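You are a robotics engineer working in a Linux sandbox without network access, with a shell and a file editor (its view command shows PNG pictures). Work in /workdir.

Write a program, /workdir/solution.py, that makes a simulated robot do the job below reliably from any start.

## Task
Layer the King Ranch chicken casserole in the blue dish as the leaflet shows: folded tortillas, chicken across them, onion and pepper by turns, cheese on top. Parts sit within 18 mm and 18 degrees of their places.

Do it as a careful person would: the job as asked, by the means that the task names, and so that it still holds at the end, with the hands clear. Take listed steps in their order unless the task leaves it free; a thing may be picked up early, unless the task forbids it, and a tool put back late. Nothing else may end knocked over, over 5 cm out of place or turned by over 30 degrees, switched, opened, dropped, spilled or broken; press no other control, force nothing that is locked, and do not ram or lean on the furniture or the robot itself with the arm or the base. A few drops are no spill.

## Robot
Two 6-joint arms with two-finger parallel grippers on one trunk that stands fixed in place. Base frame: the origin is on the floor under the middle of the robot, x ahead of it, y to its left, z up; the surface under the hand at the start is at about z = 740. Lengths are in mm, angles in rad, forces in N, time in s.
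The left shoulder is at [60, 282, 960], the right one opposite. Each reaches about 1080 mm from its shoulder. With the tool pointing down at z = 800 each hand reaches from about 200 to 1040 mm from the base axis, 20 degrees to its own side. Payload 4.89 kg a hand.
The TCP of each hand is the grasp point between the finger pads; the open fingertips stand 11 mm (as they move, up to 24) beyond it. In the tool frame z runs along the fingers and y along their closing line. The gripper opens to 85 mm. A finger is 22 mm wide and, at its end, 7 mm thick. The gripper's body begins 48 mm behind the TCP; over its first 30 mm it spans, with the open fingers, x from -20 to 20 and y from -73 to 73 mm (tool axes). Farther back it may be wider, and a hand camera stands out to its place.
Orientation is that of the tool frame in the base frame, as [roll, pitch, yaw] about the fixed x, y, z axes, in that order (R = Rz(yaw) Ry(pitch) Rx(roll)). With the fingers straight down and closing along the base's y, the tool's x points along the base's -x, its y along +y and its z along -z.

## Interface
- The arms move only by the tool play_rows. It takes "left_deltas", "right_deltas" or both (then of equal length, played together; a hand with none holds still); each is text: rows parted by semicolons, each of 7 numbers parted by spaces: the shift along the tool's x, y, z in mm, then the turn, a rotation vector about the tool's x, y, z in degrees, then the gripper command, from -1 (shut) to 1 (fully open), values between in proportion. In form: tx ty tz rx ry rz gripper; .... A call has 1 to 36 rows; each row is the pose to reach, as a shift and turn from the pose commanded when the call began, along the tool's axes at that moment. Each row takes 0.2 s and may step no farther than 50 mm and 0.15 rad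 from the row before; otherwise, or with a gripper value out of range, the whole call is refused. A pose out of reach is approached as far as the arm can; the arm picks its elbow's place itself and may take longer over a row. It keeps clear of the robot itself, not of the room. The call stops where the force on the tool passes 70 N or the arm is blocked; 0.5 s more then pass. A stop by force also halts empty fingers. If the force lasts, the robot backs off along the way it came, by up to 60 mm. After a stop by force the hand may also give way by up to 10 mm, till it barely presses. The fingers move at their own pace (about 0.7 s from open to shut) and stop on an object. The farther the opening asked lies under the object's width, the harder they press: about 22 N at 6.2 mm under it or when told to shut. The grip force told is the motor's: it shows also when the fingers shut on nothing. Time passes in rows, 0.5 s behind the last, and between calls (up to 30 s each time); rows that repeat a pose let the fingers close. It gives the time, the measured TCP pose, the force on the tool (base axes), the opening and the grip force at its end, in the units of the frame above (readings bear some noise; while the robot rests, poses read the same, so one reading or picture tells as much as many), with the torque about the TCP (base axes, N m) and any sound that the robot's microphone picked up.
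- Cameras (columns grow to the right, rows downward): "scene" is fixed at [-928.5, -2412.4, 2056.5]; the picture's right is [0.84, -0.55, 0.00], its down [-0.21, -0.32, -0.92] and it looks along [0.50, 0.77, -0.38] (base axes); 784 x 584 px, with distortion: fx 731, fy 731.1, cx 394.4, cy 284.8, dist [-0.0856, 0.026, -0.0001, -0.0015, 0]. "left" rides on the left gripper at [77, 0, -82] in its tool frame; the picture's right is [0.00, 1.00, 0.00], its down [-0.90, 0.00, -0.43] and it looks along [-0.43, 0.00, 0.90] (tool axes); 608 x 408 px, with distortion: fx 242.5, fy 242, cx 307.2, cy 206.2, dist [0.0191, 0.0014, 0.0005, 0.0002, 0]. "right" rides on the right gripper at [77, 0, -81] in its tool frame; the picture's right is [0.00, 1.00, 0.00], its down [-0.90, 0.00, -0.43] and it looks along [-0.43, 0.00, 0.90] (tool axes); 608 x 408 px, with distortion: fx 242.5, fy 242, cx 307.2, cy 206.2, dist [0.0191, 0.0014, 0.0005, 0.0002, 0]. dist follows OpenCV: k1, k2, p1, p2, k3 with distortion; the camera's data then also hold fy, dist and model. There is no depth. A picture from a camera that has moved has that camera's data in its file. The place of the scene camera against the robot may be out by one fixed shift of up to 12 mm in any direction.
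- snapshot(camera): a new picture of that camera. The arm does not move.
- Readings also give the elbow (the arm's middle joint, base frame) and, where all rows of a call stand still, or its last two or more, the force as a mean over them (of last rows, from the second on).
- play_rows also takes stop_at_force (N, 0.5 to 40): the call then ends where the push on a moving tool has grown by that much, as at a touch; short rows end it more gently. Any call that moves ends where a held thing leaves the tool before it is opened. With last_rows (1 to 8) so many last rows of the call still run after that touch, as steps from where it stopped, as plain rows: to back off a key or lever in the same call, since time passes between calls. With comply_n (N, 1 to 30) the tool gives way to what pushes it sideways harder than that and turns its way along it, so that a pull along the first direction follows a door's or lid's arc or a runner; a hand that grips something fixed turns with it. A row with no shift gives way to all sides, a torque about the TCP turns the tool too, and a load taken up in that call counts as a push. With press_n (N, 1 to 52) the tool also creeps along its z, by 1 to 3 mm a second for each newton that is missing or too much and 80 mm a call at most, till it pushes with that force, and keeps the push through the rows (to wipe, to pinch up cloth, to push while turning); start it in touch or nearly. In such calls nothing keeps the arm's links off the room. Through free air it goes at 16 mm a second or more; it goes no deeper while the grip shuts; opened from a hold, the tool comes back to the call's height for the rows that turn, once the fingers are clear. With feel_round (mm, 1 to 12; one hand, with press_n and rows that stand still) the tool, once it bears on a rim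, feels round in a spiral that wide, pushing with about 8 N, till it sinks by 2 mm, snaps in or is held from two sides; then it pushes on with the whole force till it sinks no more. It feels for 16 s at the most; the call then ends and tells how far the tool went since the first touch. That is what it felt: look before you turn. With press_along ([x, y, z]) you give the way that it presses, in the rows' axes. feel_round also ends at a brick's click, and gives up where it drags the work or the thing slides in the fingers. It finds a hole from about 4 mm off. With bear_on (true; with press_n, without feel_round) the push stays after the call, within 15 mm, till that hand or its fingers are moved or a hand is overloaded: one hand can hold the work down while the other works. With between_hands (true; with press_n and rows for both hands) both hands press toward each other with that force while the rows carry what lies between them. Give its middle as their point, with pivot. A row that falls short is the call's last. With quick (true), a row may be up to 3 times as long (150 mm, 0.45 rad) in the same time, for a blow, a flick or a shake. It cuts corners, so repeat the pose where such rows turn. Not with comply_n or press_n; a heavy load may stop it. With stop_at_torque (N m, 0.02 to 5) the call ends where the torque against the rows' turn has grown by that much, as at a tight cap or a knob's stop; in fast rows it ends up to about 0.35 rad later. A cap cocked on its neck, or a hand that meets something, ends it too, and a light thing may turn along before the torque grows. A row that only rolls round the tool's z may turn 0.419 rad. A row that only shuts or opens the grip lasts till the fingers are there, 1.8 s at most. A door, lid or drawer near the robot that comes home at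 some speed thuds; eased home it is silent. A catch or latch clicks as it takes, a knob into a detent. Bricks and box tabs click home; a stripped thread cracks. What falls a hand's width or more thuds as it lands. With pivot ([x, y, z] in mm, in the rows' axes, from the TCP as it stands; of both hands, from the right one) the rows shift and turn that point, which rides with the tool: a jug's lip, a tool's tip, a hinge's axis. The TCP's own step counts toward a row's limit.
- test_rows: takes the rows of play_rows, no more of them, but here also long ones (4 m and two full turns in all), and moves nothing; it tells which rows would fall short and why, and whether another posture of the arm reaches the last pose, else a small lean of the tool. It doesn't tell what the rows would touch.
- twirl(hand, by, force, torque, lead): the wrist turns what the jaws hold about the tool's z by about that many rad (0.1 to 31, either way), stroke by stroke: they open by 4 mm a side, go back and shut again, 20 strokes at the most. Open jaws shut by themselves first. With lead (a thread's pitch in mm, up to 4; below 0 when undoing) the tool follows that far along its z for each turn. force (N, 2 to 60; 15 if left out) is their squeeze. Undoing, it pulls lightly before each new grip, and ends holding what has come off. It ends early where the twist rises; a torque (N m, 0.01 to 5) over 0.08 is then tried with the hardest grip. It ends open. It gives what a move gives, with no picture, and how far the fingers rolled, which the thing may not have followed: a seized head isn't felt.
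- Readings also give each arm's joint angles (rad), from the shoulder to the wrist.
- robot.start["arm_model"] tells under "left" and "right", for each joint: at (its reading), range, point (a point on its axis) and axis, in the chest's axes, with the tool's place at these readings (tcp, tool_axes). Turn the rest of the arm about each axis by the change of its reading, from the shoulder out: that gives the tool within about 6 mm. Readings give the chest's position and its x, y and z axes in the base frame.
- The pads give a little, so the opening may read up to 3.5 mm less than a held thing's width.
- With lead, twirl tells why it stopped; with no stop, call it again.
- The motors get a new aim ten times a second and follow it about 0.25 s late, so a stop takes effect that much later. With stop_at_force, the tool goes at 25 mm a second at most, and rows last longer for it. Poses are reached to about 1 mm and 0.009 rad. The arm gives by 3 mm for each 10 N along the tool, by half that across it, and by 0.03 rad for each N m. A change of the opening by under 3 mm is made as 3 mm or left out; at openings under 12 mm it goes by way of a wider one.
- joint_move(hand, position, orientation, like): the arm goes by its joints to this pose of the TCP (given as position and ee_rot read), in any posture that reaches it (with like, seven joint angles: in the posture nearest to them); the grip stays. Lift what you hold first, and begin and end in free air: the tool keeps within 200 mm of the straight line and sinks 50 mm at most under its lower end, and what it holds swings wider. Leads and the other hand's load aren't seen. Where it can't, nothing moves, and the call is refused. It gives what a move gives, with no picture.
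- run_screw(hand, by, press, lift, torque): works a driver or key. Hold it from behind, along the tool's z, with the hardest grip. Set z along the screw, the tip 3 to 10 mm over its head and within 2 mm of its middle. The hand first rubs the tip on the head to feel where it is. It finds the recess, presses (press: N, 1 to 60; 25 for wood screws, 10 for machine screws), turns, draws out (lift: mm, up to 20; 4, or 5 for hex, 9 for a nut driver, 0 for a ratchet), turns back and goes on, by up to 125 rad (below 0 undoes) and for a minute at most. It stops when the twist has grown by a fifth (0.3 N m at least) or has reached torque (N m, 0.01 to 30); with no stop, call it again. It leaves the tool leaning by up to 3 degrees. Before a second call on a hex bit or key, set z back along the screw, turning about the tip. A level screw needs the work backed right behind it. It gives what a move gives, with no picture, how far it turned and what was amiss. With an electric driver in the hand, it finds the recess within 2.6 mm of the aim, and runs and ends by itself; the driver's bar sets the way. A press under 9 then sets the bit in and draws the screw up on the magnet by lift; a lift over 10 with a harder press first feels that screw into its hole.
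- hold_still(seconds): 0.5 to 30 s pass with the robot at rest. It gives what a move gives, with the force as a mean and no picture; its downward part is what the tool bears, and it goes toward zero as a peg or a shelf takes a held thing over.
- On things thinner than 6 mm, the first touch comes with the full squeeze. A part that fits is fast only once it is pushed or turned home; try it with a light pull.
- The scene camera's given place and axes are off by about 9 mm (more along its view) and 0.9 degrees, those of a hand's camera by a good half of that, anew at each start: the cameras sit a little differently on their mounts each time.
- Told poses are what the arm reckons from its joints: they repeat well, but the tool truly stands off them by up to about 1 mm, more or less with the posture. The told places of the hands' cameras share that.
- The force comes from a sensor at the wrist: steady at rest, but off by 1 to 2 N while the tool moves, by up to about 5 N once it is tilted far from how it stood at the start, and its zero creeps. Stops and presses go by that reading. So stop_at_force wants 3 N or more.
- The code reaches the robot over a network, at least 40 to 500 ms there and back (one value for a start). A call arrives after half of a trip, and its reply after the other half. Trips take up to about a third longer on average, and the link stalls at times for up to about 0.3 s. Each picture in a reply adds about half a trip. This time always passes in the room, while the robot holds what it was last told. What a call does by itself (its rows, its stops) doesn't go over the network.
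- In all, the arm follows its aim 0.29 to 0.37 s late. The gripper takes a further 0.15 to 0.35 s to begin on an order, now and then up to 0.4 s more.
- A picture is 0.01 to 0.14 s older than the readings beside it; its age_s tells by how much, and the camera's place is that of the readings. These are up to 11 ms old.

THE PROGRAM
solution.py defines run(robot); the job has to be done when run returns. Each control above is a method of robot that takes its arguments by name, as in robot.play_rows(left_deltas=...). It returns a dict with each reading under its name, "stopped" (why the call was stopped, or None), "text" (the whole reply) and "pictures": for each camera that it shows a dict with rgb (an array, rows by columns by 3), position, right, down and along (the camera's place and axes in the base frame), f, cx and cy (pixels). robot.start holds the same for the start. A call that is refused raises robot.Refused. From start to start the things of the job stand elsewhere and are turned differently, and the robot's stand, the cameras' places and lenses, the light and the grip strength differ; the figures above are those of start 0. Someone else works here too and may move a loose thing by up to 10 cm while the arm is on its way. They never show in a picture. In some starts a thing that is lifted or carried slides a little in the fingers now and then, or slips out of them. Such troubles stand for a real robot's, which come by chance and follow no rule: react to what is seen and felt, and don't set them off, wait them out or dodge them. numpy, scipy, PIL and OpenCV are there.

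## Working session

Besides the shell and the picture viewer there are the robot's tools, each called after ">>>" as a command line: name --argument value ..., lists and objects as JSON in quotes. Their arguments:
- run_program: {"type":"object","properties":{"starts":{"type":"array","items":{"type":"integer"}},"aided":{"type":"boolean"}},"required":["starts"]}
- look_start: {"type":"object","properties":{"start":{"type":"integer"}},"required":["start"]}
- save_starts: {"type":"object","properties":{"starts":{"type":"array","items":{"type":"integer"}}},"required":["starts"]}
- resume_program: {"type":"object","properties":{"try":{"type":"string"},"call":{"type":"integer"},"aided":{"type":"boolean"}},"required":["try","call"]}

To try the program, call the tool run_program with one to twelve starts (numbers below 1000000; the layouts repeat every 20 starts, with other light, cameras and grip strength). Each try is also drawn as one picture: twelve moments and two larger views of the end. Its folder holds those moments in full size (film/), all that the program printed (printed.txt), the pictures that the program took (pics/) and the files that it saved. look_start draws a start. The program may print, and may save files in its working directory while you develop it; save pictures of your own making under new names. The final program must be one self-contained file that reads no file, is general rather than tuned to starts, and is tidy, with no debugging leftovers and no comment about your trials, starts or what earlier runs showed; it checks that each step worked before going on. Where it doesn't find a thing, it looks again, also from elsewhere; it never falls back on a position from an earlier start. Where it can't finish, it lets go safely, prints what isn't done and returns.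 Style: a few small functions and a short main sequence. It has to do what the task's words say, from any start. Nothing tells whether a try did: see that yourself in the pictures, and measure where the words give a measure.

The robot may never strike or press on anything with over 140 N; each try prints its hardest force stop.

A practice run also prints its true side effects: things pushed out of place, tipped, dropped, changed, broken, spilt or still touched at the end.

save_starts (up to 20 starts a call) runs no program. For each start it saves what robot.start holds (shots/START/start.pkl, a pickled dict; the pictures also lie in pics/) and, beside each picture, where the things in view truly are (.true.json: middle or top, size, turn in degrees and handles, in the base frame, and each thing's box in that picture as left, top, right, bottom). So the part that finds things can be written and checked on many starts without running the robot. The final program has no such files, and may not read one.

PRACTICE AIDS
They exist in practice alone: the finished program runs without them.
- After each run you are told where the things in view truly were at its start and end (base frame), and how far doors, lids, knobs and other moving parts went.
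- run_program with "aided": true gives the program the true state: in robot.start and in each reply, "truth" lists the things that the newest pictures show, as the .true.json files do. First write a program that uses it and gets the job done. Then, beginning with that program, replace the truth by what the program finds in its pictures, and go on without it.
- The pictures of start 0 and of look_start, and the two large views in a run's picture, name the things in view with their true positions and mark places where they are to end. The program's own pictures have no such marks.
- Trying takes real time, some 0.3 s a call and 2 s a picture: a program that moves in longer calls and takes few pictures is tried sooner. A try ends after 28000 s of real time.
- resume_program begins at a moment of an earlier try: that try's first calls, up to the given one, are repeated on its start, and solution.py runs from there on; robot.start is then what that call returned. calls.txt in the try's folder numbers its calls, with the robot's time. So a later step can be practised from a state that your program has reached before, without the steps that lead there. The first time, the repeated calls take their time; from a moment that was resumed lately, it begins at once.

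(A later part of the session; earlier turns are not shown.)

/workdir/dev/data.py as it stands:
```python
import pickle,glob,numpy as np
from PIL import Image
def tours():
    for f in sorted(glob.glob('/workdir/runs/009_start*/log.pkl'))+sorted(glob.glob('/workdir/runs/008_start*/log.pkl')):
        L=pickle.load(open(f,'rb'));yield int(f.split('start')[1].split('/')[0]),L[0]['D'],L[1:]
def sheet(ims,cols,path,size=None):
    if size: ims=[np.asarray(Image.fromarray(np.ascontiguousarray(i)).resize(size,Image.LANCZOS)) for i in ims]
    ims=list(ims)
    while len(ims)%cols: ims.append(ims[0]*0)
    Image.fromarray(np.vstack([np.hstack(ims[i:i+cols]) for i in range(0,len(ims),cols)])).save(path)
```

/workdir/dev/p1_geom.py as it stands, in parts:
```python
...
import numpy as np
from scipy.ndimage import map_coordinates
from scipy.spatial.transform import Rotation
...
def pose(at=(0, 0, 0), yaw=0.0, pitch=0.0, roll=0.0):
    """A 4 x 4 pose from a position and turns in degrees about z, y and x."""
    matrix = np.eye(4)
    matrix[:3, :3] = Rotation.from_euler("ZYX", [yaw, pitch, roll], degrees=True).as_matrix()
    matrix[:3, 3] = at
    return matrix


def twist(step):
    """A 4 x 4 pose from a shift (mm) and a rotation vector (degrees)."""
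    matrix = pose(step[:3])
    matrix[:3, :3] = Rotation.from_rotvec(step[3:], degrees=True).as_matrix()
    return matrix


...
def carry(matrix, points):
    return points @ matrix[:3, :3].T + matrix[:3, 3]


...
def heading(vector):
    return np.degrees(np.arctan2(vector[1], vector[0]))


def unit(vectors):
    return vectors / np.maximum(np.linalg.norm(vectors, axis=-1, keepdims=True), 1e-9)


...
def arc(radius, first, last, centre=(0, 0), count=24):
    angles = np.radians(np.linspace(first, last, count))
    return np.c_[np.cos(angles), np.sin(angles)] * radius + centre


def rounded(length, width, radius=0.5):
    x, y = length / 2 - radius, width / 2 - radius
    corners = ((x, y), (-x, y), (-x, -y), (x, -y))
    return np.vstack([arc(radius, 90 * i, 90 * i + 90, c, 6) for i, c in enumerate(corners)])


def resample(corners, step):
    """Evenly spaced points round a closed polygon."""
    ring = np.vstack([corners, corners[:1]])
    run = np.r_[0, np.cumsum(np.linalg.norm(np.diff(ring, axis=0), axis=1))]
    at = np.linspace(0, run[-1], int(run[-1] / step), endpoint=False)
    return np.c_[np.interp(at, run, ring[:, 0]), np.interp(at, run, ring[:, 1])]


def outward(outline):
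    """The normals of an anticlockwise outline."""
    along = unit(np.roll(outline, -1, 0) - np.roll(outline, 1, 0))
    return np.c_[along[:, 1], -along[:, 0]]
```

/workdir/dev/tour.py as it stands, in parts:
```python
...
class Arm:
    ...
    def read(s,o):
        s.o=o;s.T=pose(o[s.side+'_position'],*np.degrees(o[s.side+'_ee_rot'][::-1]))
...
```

View /workdir/pics/t.png

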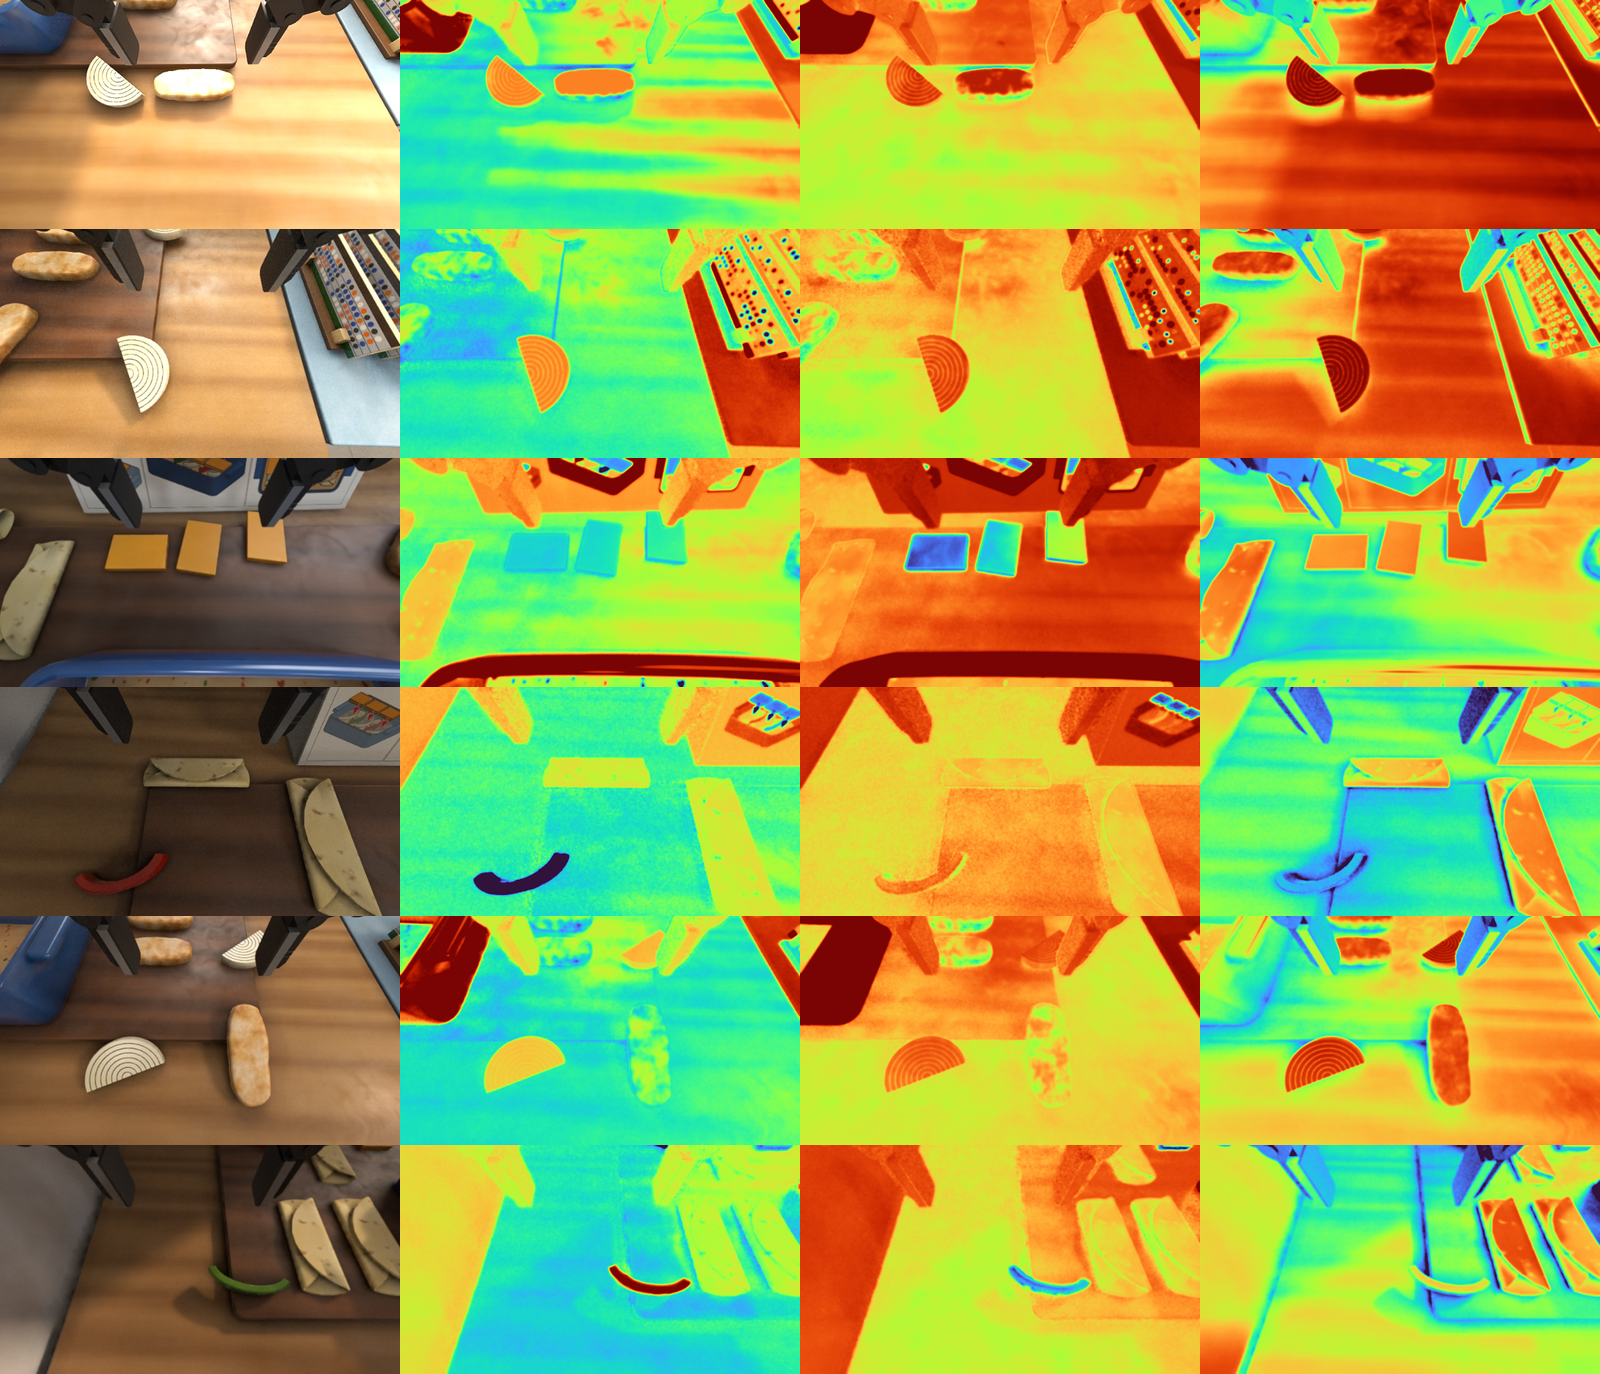

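```bash
cd /workdir/dev; cat > p2_shapes.py <<'E'


# ---------------------------------------------------------------- shapes

class Shape:
    """An outline in the x-y plane, extruded along z about its middle.

    profile lists (inset, z) rings for a body with rounded sides. tint weighs the logarithms of
    red, green and blue into a channel in which the body is brighter than what lies round it.
    """

    def __init__(self, corners, height, tint=None, profile=None, hole=None):
        self.outline, self.height, self.tint = resample(corners, 2.0), height, tint
        profile = profile or [(0, z) for z in np.linspace(-height / 2, height / 2, 4)]
        self.rings = np.array([np.c_[self.outline - inset * outward(self.outline),
                                     np.full(len(self.outline), z)] for inset, z in profile])
        self.skin = self.rings.reshape(-1, 3)
        self.radius = np.linalg.norm(self.skin, axis=1).max()
        self.origin = corners.min(0) - 30
        inside = np.zeros(np.ceil(np.ptp(corners, axis=0) * 2 + 120).astype(int)[::-1], np.uint8)
        polygons = [np.rint((p - self.origin) * 2).astype(np.int32) for p in (corners, hole) if p is not None]
        cv2.fillPoly(inside, polygons, 1)
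        self.field = (cv2.distanceTransform(1 - inside, cv2.DIST_L2, 5)
                      - cv2.distanceTransform(inside, cv2.DIST_L2, 5)) / 2

    def gap(self, points):
        """The distance of points from the body, negative inside and 30 mm at the most."""
        cells = np.rint((points[..., :2] - self.origin) * 2).astype(int)
        cells = np.clip(cells, 0, np.array(self.field.shape[::-1]) - 1)
        side, face = self.field[cells[..., 1], cells[..., 0]], np.abs(points[..., 2]) - self.height / 2
        outside = np.hypot(np.maximum(side, 0), np.maximum(face, 0))
        return np.minimum(outside + np.minimum(np.maximum(side, face), 0), 30)


class Solid:
    """A shape at a pose."""

    def __init__(self, shape, at):
        self.shape, self.pose = shape, at

    @property
    def centre(self):
        return self.pose[:3, 3]

    def skin(self):
        return carry(self.pose, self.shape.skin)

    def gap(self, points):
        return self.shape.gap((points - self.centre) @ self.pose[:3, :3])


def gap(points, solids):
    """The distance of each point from the nearest of the solids."""
    flat = points.reshape(-1, 3)
    low, high = flat.min(0), flat.max(0)
    nearest = np.full(points.shape[:-1], 30.0)
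    for solid in solids:
        if np.linalg.norm(np.clip(solid.centre, low, high) - solid.centre) < solid.shape.radius + 15:
            nearest = np.minimum(nearest, solid.gap(points))
    return nearest


def oval(length, width, power):
    circle = arc(1, 0, 360, count=61)[:-1]
    return np.sign(circle) * np.abs(circle) ** (2 / power) * (length / 2, width / 2)


# Each food has its length along x; onion and pepper bulge toward -y, a tortilla's flap opens to +y.
PEPPER_OUTLINE = np.vstack([arc(73, 229.5, 310.5, (0, 61.5)), arc(66, 310.5, 229.5, (0, 61.5))])
TORTILLA = Shape(np.vstack([arc(51, -29, 29, (19.5, 0)), arc(51, 151, 209, (-19.5, 0))]), 14,
                 tint=(-3.0, 3.25, 0), profile=[(0, -7), (0, -2), (3, 2), (10, 6)])
CHICKEN = Shape(oval(115, 45, 3.2), 18, tint=(0.8, 0.2, 0), profile=[(1, -8), (0, -3), (0, 3), (3, 8)])
ONION = Shape(arc(44, 180, 360, (0, 22)), 14, tint=(-2.0, 1.9, 0.4))
GREEN_PEPPER = Shape(PEPPER_OUTLINE, 14, tint=(-1.2, 1.5, -0.3))
RED_PEPPER = Shape(PEPPER_OUTLINE, 14, tint=(1.2, -1.2, 0))
CHEESE = Shape(rounded(76, 50), 10, tint=(0.9, 0.1, -0.8))

DISH = Shape(rounded(186, 286, 22), 72, tint=(-0.7, 0, 0.7), hole=rounded(166, 266, 12),
             profile=[(3, -36), (0, -30), (0, 31), (1.5, 34.5), (5, 36)])
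SAUCE = Shape(rounded(166, 266, 12), 8, tint=(0.7, 0, -0.7), profile=[(0, 4)])
HANDLE = Shape(rounded(80, 26), 12)
BOARD = Shape(rounded(350, 820, 10), 14)

FLANK = np.array([[0, 0, 1, 0], [1, 0, 0, 0], [0, 1, 0, 0], [0, 0, 0, 1.0]])
CAMERA_AT = np.array([77.0, 0.0, -82.0])
HOUSING = Solid(Shape(rounded(162, 84), 170), pose((22, 0, -161)))


def fingertip(opening):
    """How far the fingertips stand beyond the TCP: they swing on 57.5 mm links."""
    return np.sqrt(57.5 ** 2 - (opening / 2 - 5.5) ** 2) - 33


@lru_cache(maxsize=None)
def fingers(opening):
    """The pads and their linkages in the tool frame, for a whole number of millimetres."""
    root = (opening / 2, fingertip(opening))
    pad = np.array([(0, 0), (0, -38), (12, -38), (12, -6.5), (7, -6), (7, 0)]) + root
    link = np.array([(0, -38), (-3, -46), (0, 0), (0, 0), (0, 0), (32, -52), (27, -44), (13, -38)]) + root
    link[2:5] = (5, -72), (5, -90), (67, root[1] - 95)
    shapes = Shape(pad, 22), Shape(link, 36)
    return [Solid(shape, pose(yaw=yaw) @ FLANK) for shape in shapes for yaw in (0, 180)]
E
cat > p3_see.py <<'E'


# ---------------------------------------------------------------- seeing

class View:
    """A hand camera's picture, with the pose of the camera and the pixels that the hand hides."""

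    def __init__(self, picture, tool, opening, correction):
        self.picture = picture
        self.told = pose(picture["position"])
        self.told[:3, :3] = Rotation.from_matrix(
            np.c_[picture["right"], picture["down"], picture["along"]]).as_matrix()
        self.pose = self.told @ correction
        self.log = np.log(cv2.GaussianBlur(picture["rgb"].astype(np.float32), (0, 0), 0.8) + 10)
        hand = np.zeros(self.log.shape[:2], np.uint8)
        for finger in fingers(round(opening)):
            hand |= self.silhouette(finger.shape, tool @ finger.pose)[0]
        hand[-45:] = 1
        self.clear = 1 - cv2.dilate(hand, np.ones((15, 15), np.uint8), borderValue=1)

    def project(self, points, camera=None):
        camera = self.pose if camera is None else camera
        local = (points - camera[:3, 3]) @ camera[:3, :3]
        x, y = np.moveaxis(np.clip(local[..., :2] / np.maximum(local[..., 2:], 1), -4, 4), -1, 0)
        lens, square = self.picture, x * x + y * y
        k1, k2, p1, p2, k3 = lens["dist"]
        scale = 1 + square * (k1 + square * (k2 + square * k3))
        return np.stack([lens["cx"] + lens["f"] * (x * scale + 2 * p1 * x * y + p2 * (square + 2 * x * x)),
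                         lens["cy"] + lens["fy"] * (y * scale + 2 * p2 * x * y + p1 * (square + 2 * y * y))], -1)

    def silhouette(self, shape, at):
        """The mask that the shape covers, and the pixels of its skin."""
        rings = self.project(carry(at, shape.rings))
        mask = np.zeros(self.log.shape[:2], np.uint8)
        for share in np.linspace(0, len(rings) - 1, 5 * len(rings) - 4):
            lower, weight = int(share), share % 1
            ring = rings[lower] * (1 - weight) + rings[min(lower + 1, len(rings) - 1)] * weight
            cv2.fillPoly(mask, [np.rint(ring * 8).astype(np.int32)], 1, shift=3)
        return cv2.morphologyEx(mask, cv2.MORPH_CLOSE, np.ones((3, 3), np.uint8)), rings.reshape(-1, 2)


def sample(image, pixels):
    pixels = pixels.astype(np.float32)
    return cv2.remap(image, pixels[..., 0], pixels[..., 1], cv2.INTER_LINEAR, borderMode=cv2.BORDER_REPLICATE)


def in_sight(points, eye, solids):
    """Which points can be seen from the eye past the solids."""
    rays = points[:, None] + unit(eye - points)[:, None] * np.arange(6, 120, 4)[:, None]
    return gap(rays, solids).min(1) > 0.5


class Edges:
    """Where a view shows the edges that a solid's silhouette should have, within reach (mm)."""

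    def __init__(self, view, solid, reach, blockers):
        mask, pixels = view.silhouette(solid.shape, solid.pose)
        contours = cv2.findContours(mask, cv2.RETR_EXTERNAL, cv2.CHAIN_APPROX_NONE)[0]
        contour = max(contours, key=len)[::-1, 0].astype(float) if contours else np.zeros((1, 2))
        normals = outward(gaussian_filter1d(contour, 2, axis=0, mode="wrap"))[::3]
        nearest = cKDTree(pixels).query(contour[::3] + normals)[1]
        per_mm = view.picture["f"] / max((solid.centre - view.pose[:3, 3]) @ view.pose[:3, 2], 60)
        span = int(reach * per_mm) + 3
        steps = np.arange(-span, span + 1)
        lines = pixels[nearest, None] + normals[:, None] * steps[:, None]
        channel = sample(view.log, lines) @ np.float32(solid.shape.tint)
        channel = gaussian_filter1d(channel, 0.7, axis=0, mode="wrap")
        clear = sample(view.clear, lines)
        fall = -gaussian_filter1d(channel, 1.0, axis=1, order=1, mode="nearest") * clear
        likely = np.maximum(fall, 0) * np.exp(-2 * (steps / span) ** 2)
        near_peak = np.abs(steps - steps[likely.argmax(1), None]) <= 2
        weights = np.maximum(fall, 1e-6) ** 3 * near_peak
        shift = (weights * steps).sum(1) / weights.sum(1)
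        anchors = solid.shape.skin[nearest]
        seen = (clear[:, span] > 0) & in_sight(carry(solid.pose, anchors), view.pose[:3, 3], blockers)
        self.view, self.share = view, seen.mean()
        self.anchors, self.normals = anchors[seen], normals[seen]
        self.found = (pixels[nearest] + normals * shift[:, None])[seen]
        self.strength = np.clip((fall * near_peak).max(1) / 0.04, 0, 1)[seen]

    def misfit(self, at, camera=None):
        return ((self.view.project(carry(at, self.anchors), camera) - self.found) * self.normals).sum(1)


def solve(misfit, weights, values, slack, scale):
    """Robust least squares for values that are expected to lie within about slack of zero."""
    first = misfit(values)
    slopes = np.array([(misfit(values + 0.1 * step) - first) / 0.1 for step in np.eye(len(values))]).T
    prior, change = np.diag(4 / np.square(slack)), np.zeros(len(values))
    for softness in (3, 2, 1, 1):
        trust = weights / (1 + ((first + slopes @ change) / (scale * softness)) ** 2)
        change = -np.linalg.solve((slopes.T * trust) @ slopes + prior, slopes.T @ (trust * first) + prior @ values)
    return values + change


def fit(solid, views, blockers, slack, reaches=(12, 9, 6, 4, 3, 2)):
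    """The solid moved onto its edges in the views, and the share of its outline that agrees."""
    def moved(values):
        return solid.pose @ twist(values[:6])

    def misfit(values):
        at = moved(values)
        return np.concatenate([e.misfit(at) for e in edges]) + values[6]

    values = np.zeros(7)
    for reach in reaches:
        edges = [Edges(view, Solid(solid.shape, moved(values)), reach, blockers) for view in views]
        strength = np.concatenate([e.strength for e in edges])
        values = solve(misfit, strength, values, np.r_[slack, 0.5], 0.3 + reach / 4)
    agreement = (strength * (np.abs(misfit(values)) < 1.6)).sum() / max(len(strength), 1)
    return Solid(solid.shape, moved(values)), agreement * min(1, max(e.share for e in edges) / 0.5)


def furniture(dish):
    """The dish's wall, sauce and handles, and the board that it stands on."""
    parts = ((DISH, (0, 0, 36)), (SAUCE, (0, 0, 4)), (HANDLE, (0, 153, 60)), (HANDLE, (0, -153, 60)),
             (BOARD, (65, 0, -7)))
    return [Solid(shape, dish @ pose(at)) for shape, at in parts]


def calibrate(views, dish):
    """Fit the dish's place and the error of the camera's mount together to views of the dish."""
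    def placed(values):
        return dish @ pose((*values[:2], 0), values[2])

    def misfit(values):
        solids, correction = furniture(placed(values)), twist(values[3:9])
        return np.concatenate([e.misfit(solids[i].pose, e.view.told @ correction) + values[9 + i]
                               for i, e in edges])

    values = np.zeros(11)
    for reach in (20, 14, 9, 6, 4, 3, 2):
        wall, sauce, *rest = furniture(placed(values))
        for view in views:
            view.pose = view.told @ twist(values[3:9])
        edges = [(i, Edges(view, solid, reach, blockers)) for view in views
                 for i, (solid, blockers) in enumerate(((wall, rest[:2]), (sauce, [wall])))]
        strength = np.concatenate([e.strength for _, e in edges])
        values = solve(misfit, strength, values, np.r_[30, 30, 10, 5, 5, 5, 1, 1, 1, 1, 1], 0.3 + reach / 4)
    return placed(values), twist(values[3:9]), np.mean(np.abs(misfit(values)) < 1.6), values
E
sed -i 's/from scipy.ndimage import map_coordinates/from scipy.ndimage import gaussian_filter1d\nfrom scipy.spatial import cKDTree/' p1_geom.py
cat > lib.py <<'E'
import glob,os
for _f in sorted(glob.glob('/workdir/dev/p[0-9]_*.py')): exec(compile(open(_f).read(),_f,'exec'))
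from data import *
def mk(l,corr=np.eye(4)):
    T=l['T'] if 'T' in l else np.vstack([np.c_[l['R'],l['p']],[0,0,0,1]])
    return View(l['pic'],T,l['w'],corr)
def draw(view,solids,z=1,col=(0,255,0),dim=True):
    im=view.picture['rgb'].astype(np.float32)
    im=np.clip(im*min(2,200/np.percentile(im,97)),0,255).astype(np.uint8)
    if dim: im[view.clear==0]=im[view.clear==0]*0.7+np.array([0,0,60])
    im=cv2.resize(im,None,fx=z,fy=z,interpolation=cv2.INTER_CUBIC)
    for s in solids:
        m,_=view.silhouette(s.shape,s.pose)
        for c in cv2.findContours(m,cv2.RETR_EXTERNAL,cv2.CHAIN_APPROX_NONE)[0]:
            for p in c[::3,0]: cv2.circle(im,(int((p[0]+.5)*z),int((p[1]+.5)*z)),max(0,z-1),col,-1)
    return im[::-1,::-1].copy()
E
python3 - <<'E'
from lib import *
import time
np.set_printoptions(precision=2,suppress=True,linewidth=200)
ims=[];C={}
for s,D,L in tours():
    for side in ('right','left'):
        t=time.time()
        vs=[mk(l) for l in L if l['tag']=='cal' and l['side']==side]
        d,c,q,v=calibrate(vs,pose((D[0]+6,D[1]-6,754),2))
        print(s,side,len(vs),d[:2,3]-D[:2],round(heading(d[:,0]),2),v[3:],round(q,2),round(time.time()-t,1));C[s,side]=c
        if s in(4,12) and side=='right': ims+=[draw(x,furniture(d)) for x in vs]
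pickle.dump(C,open('corr.pkl','wb'))
sheet(ims,3,'../pics/t.png')
E
```

```text
10 right 3 [-0.36  0.26] 0.03 [ 0.69 -1.4   1.95  0.26 -0.21 -0.05  0.48 -0.21] 0.93 0.3
10 left 3 [0.32 1.43] 0.47 [-5.4   2.46 -1.86  0.31 -0.44  0.    0.52 -0.15] 0.93 0.3
11 right 3 [-0.29 -0.54] -0.36 [-1.21 -0.47 -1.02 -0.26  0.2   0.09  0.8  -0.05] 0.91 0.3
11 left 3 [0.98 0.61] 0.12 [-1.94 -0.3  -7.03  0.06  0.02  0.04  0.81 -0.02] 0.91 0.3
12 right 3 [ 1.4  -0.06] 0.64 [ 2.66 -2.83 -8.52  0.01  0.47  0.09  0.92 -0.03] 0.94 0.3
12 left 3 [-1.51  0.09] 0.14 [ 0.67  0.05 -3.45 -1.09  0.74  0.23  1.15  0.45] 0.83 0.3
13 right 3 [0.16 0.6 ] -0.02 [-2.39  1.43  0.66 -0.11 -0.18  0.    1.01 -0.09] 0.93 0.3
13 left 3 [0.29 1.22] 0.33 [-0.46  0.77 -4.19 -0.55 -0.21 -0.12  0.71 -0.22] 0.93 0.3
14 right 3 [-0.61  0.05] 0.66 [-2.69  0.54 -9.34  0.18 -0.21 -0.14  0.65 -0.09] 0.93 0.3
14 left 3 [0.17 1.  ] 0.4 [  5.4  -12.34   1.06  -1.75   0.56   0.     1.06   0.38] 0.81 0.3
16 right 3 [0.05 1.14] 0.06 [ 1.38 -1.26  2.08  0.12 -0.56 -0.36  0.6  -0.2 ] 0.93 0.3
16 left 3 [ 0.78 -0.45] -0.2 [-1.1   1.8  -7.18  0.18  0.05  0.1   0.43 -0.23] 0.93 0.3
18 right 3 [1.33 0.57] 0.78 [ 5.14  2.74 -3.21 -0.07  0.09 -0.15  0.79 -0.1 ] 0.93 0.3
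18 left 3 [-0.17  1.27] -0.14 [ 7.46 -0.74  7.78  0.37  0.29 -0.19  0.73 -0.03] 0.92 0.3
2 right 3 [ 0.07 -0.06] -0.19 [ 1.49  4.89 -4.58 -0.21  0.32  0.1   0.75 -0.11] 0.93 0.3
2 left 3 [-0.06 -0.52] 0.04 [ 0.46 -0.01  1.39 -0.06  0.24  0.11  0.63 -0.16] 0.93 0.2
4 right 3 [0.99 0.72] -0.0 [ 4.04  0.92  1.86  0.2  -0.37 -0.35  1.16 -0.04] 0.93 0.2
4 left 3 [-1.99  0.57] -0.02 [ -5.05 -31.64  -4.3   -5.41  -0.14   0.12   1.23   0.77] 0.68 0.2
5 right 3 [-1.31  1.14] -0.02 [ 1.42 -6.1  -5.81 -2.25  0.04 -0.08  1.21  0.4 ] 0.73 0.2
5 left 3 [ 0.21 -0.38] 0.32 [-2.01 -1.08  1.81 -0.48  0.06  0.04  0.74 -0.1 ] 0.94 0.2
7 right 3 [ 1.  -0.2] -0.44 [-2.19 -1.   -6.8  -0.27  0.24  0.19  0.68 -0.12] 0.93 0.2
7 left 3 [-0.56  1.61] 0.47 [ 3.64  2.22  2.31 -0.31 -0.41 -0.35  0.96  0.  ] 0.92 0.2
9 right 3 [1.51 0.25] -0.3 [-0.66 -4.48 10.   -0.58  0.09  0.02  1.12  0.18] 0.86 0.2
9 left 3 [-0.34 -0.5 ] -0.47 [-0.85 -0.6   9.08  0.17 -0.13 -0.02  0.92  0.01] 0.93 0.2
21 right 3 [-0.55  0.  ] -0.5 [ 6.43  2.66 -2.61 -0.05 -0.23 -0.1   0.69 -0.05] 0.93 0.2
21 left 3 [ 0.32 -0.04] 0.08 [-1.72 -3.74 -3.04 -0.04  0.23 -0.32  0.57 -0.13] 0.93 0.2
23 right 3 [1.19 0.16] -0.25 [ 1.6  -1.4   6.1   0.11 -0.26  0.02  1.12  0.16] 0.92 0.2
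23 left 3 [-1.28  0.53] 0.23 [ 4.29  2.43  3.06 -0.17 -0.35  0.11  0.54 -0.08] 0.93 0.2
```

View /workdir/pics/t.png

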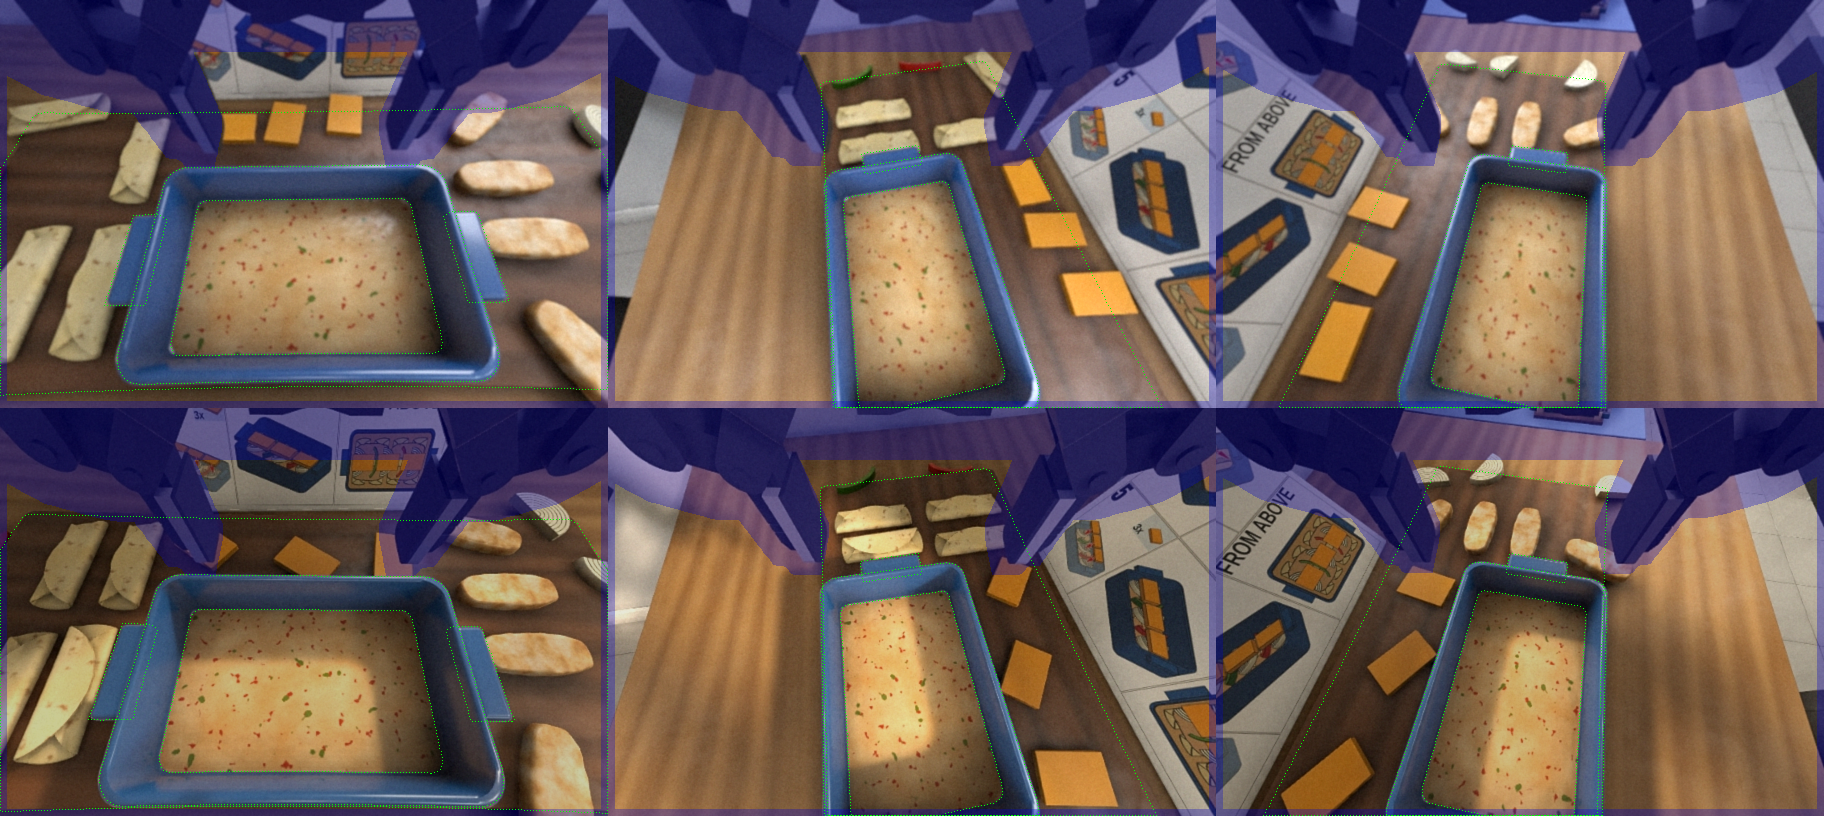

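```bash
cd /workdir; ls; ls dev; wc -l dev/*.py; cat dev/p1_geom.py dev/p2_shapes.py
```

```text
base.py
dev
geo.py
leafrect.py
pics
runs
shots
solution.py
start0
tools_truth.py
corr.pkl
data.py
lib.py
p1_geom.py
p2_shapes.py
p3_see.py
tour.py
   10 dev/data.py
   16 dev/lib.py
   78 dev/p1_geom.py
  102 dev/p2_shapes.py
  140 dev/p3_see.py
   55 dev/tour.py
  401 total
"""Layer the King Ranch chicken casserole in the blue dish, as the leaflet shows."""
from functools import lru_cache
from itertools import product

import cv2
import numpy as np
from scipy.ndimage import gaussian_filter1d
from scipy.spatial import cKDTree
from scipy.spatial.transform import Rotation

TABLE = 740.0
DOWN = np.diag([-1.0, 1.0, -1.0, 1.0])


# ---------------------------------------------------------------- geometry

def pose(at=(0, 0, 0), yaw=0.0, pitch=0.0, roll=0.0):
    """A 4 x 4 pose from a position and turns in degrees about z, y and x."""
    matrix = np.eye(4)
    matrix[:3, :3] = Rotation.from_euler("ZYX", [yaw, pitch, roll], degrees=True).as_matrix()
    matrix[:3, 3] = at
    return matrix


def twist(step):
    """A 4 x 4 pose from a shift (mm) and a rotation vector (degrees)."""
    matrix = pose(step[:3])
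    matrix[:3, :3] = Rotation.from_rotvec(step[3:], degrees=True).as_matrix()
    return matrix


def untwist(matrix):
    return np.r_[matrix[:3, 3], Rotation.from_matrix(matrix[:3, :3]).as_rotvec(degrees=True)]


def carry(matrix, points):
    return points @ matrix[:3, :3].T + matrix[:3, 3]


def wrap(degrees):
    return (degrees + 180) % 360 - 180


def heading(vector):
    return np.degrees(np.arctan2(vector[1], vector[0]))


def unit(vectors):
    return vectors / np.maximum(np.linalg.norm(vectors, axis=-1, keepdims=True), 1e-9)


def tilt(matrix):
    return np.degrees(np.arccos(min(1.0, abs(matrix[2, 2]))))


def arc(radius, first, last, centre=(0, 0), count=24):
    angles = np.radians(np.linspace(first, last, count))
    return np.c_[np.cos(angles), np.sin(angles)] * radius + centre


def rounded(length, width, radius=0.5):
    x, y = length / 2 - radius, width / 2 - radius
    corners = ((x, y), (-x, y), (-x, -y), (x, -y))
    return np.vstack([arc(radius, 90 * i, 90 * i + 90, c, 6) for i, c in enumerate(corners)])


def resample(corners, step):
    """Evenly spaced points round a closed polygon."""
    ring = np.vstack([corners, corners[:1]])
    run = np.r_[0, np.cumsum(np.linalg.norm(np.diff(ring, axis=0), axis=1))]
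    at = np.linspace(0, run[-1], int(run[-1] / step), endpoint=False)
    return np.c_[np.interp(at, run, ring[:, 0]), np.interp(at, run, ring[:, 1])]


def outward(outline):
    """The normals of an anticlockwise outline."""
    along = unit(np.roll(outline, -1, 0) - np.roll(outline, 1, 0))
    return np.c_[along[:, 1], -along[:, 0]]


# ---------------------------------------------------------------- shapes

class Shape:
    """An outline in the x-y plane, extruded along z about its middle.

    profile lists (inset, z) rings for a body with rounded sides. tint weighs the logarithms of
    red, green and blue into a channel in which the body is brighter than what lies round it.
    """

    def __init__(self, corners, height, tint=None, profile=None, hole=None):
        self.outline, self.height, self.tint = resample(corners, 2.0), height, tint
        profile = profile or [(0, z) for z in np.linspace(-height / 2, height / 2, 4)]
        self.rings = np.array([np.c_[self.outline - inset * outward(self.outline),
                                     np.full(len(self.outline), z)] for inset, z in profile])
        self.skin = self.rings.reshape(-1, 3)
        self.radius = np.linalg.norm(self.skin, axis=1).max()
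        self.origin = corners.min(0) - 30
        inside = np.zeros(np.ceil(np.ptp(corners, axis=0) * 2 + 120).astype(int)[::-1], np.uint8)
        polygons = [np.rint((p - self.origin) * 2).astype(np.int32) for p in (corners, hole) if p is not None]
        cv2.fillPoly(inside, polygons, 1)
        self.field = (cv2.distanceTransform(1 - inside, cv2.DIST_L2, 5)
                      - cv2.distanceTransform(inside, cv2.DIST_L2, 5)) / 2

    def gap(self, points):
        """The distance of points from the body, negative inside and 30 mm at the most."""
        cells = np.rint((points[..., :2] - self.origin) * 2).astype(int)
        cells = np.clip(cells, 0, np.array(self.field.shape[::-1]) - 1)
        side, face = self.field[cells[..., 1], cells[..., 0]], np.abs(points[..., 2]) - self.height / 2
        outside = np.hypot(np.maximum(side, 0), np.maximum(face, 0))
        return np.minimum(outside + np.minimum(np.maximum(side, face), 0), 30)


class Solid:
    """A shape at a pose."""

    def __init__(self, shape, at):
        self.shape, self.pose = shape, at

    @property
    def centre(self):
        return self.pose[:3, 3]

    def skin(self):
        return carry(self.pose, self.shape.skin)

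    def gap(self, points):
        return self.shape.gap((points - self.centre) @ self.pose[:3, :3])


def gap(points, solids):
    """The distance of each point from the nearest of the solids."""
    flat = points.reshape(-1, 3)
    low, high = flat.min(0), flat.max(0)
    nearest = np.full(points.shape[:-1], 30.0)
    for solid in solids:
        if np.linalg.norm(np.clip(solid.centre, low, high) - solid.centre) < solid.shape.radius + 15:
            nearest = np.minimum(nearest, solid.gap(points))
    return nearest


def oval(length, width, power):
    circle = arc(1, 0, 360, count=61)[:-1]
    return np.sign(circle) * np.abs(circle) ** (2 / power) * (length / 2, width / 2)


# Each food has its length along x; onion and pepper bulge toward -y, a tortilla's flap opens to +y.
PEPPER_OUTLINE = np.vstack([arc(73, 229.5, 310.5, (0, 61.5)), arc(66, 310.5, 229.5, (0, 61.5))])
TORTILLA = Shape(np.vstack([arc(51, -29, 29, (19.5, 0)), arc(51, 151, 209, (-19.5, 0))]), 14,
                 tint=(-3.0, 3.25, 0), profile=[(0, -7), (0, -2), (3, 2), (10, 6)])
CHICKEN = Shape(oval(115, 45, 3.2), 18, tint=(0.8, 0.2, 0), profile=[(1, -8), (0, -3), (0, 3), (3, 8)])
ONION = Shape(arc(44, 180, 360, (0, 22)), 14, tint=(-2.0, 1.9, 0.4))
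GREEN_PEPPER = Shape(PEPPER_OUTLINE, 14, tint=(-1.2, 1.5, -0.3))
RED_PEPPER = Shape(PEPPER_OUTLINE, 14, tint=(1.2, -1.2, 0))
CHEESE = Shape(rounded(76, 50), 10, tint=(0.9, 0.1, -0.8))

DISH = Shape(rounded(186, 286, 22), 72, tint=(-0.7, 0, 0.7), hole=rounded(166, 266, 12),
             profile=[(3, -36), (0, -30), (0, 31), (1.5, 34.5), (5, 36)])
SAUCE = Shape(rounded(166, 266, 12), 8, tint=(0.7, 0, -0.7), profile=[(0, 4)])
HANDLE = Shape(rounded(80, 26), 12)
BOARD = Shape(rounded(350, 820, 10), 14)

FLANK = np.array([[0, 0, 1, 0], [1, 0, 0, 0], [0, 1, 0, 0], [0, 0, 0, 1.0]])
CAMERA_AT = np.array([77.0, 0.0, -82.0])
HOUSING = Solid(Shape(rounded(162, 84), 170), pose((22, 0, -161)))


def fingertip(opening):
    """How far the fingertips stand beyond the TCP: they swing on 57.5 mm links."""
    return np.sqrt(57.5 ** 2 - (opening / 2 - 5.5) ** 2) - 33


@lru_cache(maxsize=None)
def fingers(opening):
    """The pads and their linkages in the tool frame, for a whole number of millimetres."""
    root = (opening / 2, fingertip(opening))
    pad = np.array([(0, 0), (0, -38), (12, -38), (12, -6.5), (7, -6), (7, 0)]) + root
    link = np.array([(0, -38), (-3, -46), (0, 0), (0, 0), (0, 0), (32, -52), (27, -44), (13, -38)]) + root
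    link[2:5] = (5, -72), (5, -90), (67, root[1] - 95)
    shapes = Shape(pad, 22), Shape(link, 36)
    return [Solid(shape, pose(yaw=yaw) @ FLANK) for shape in shapes for yaw in (0, 180)]
```

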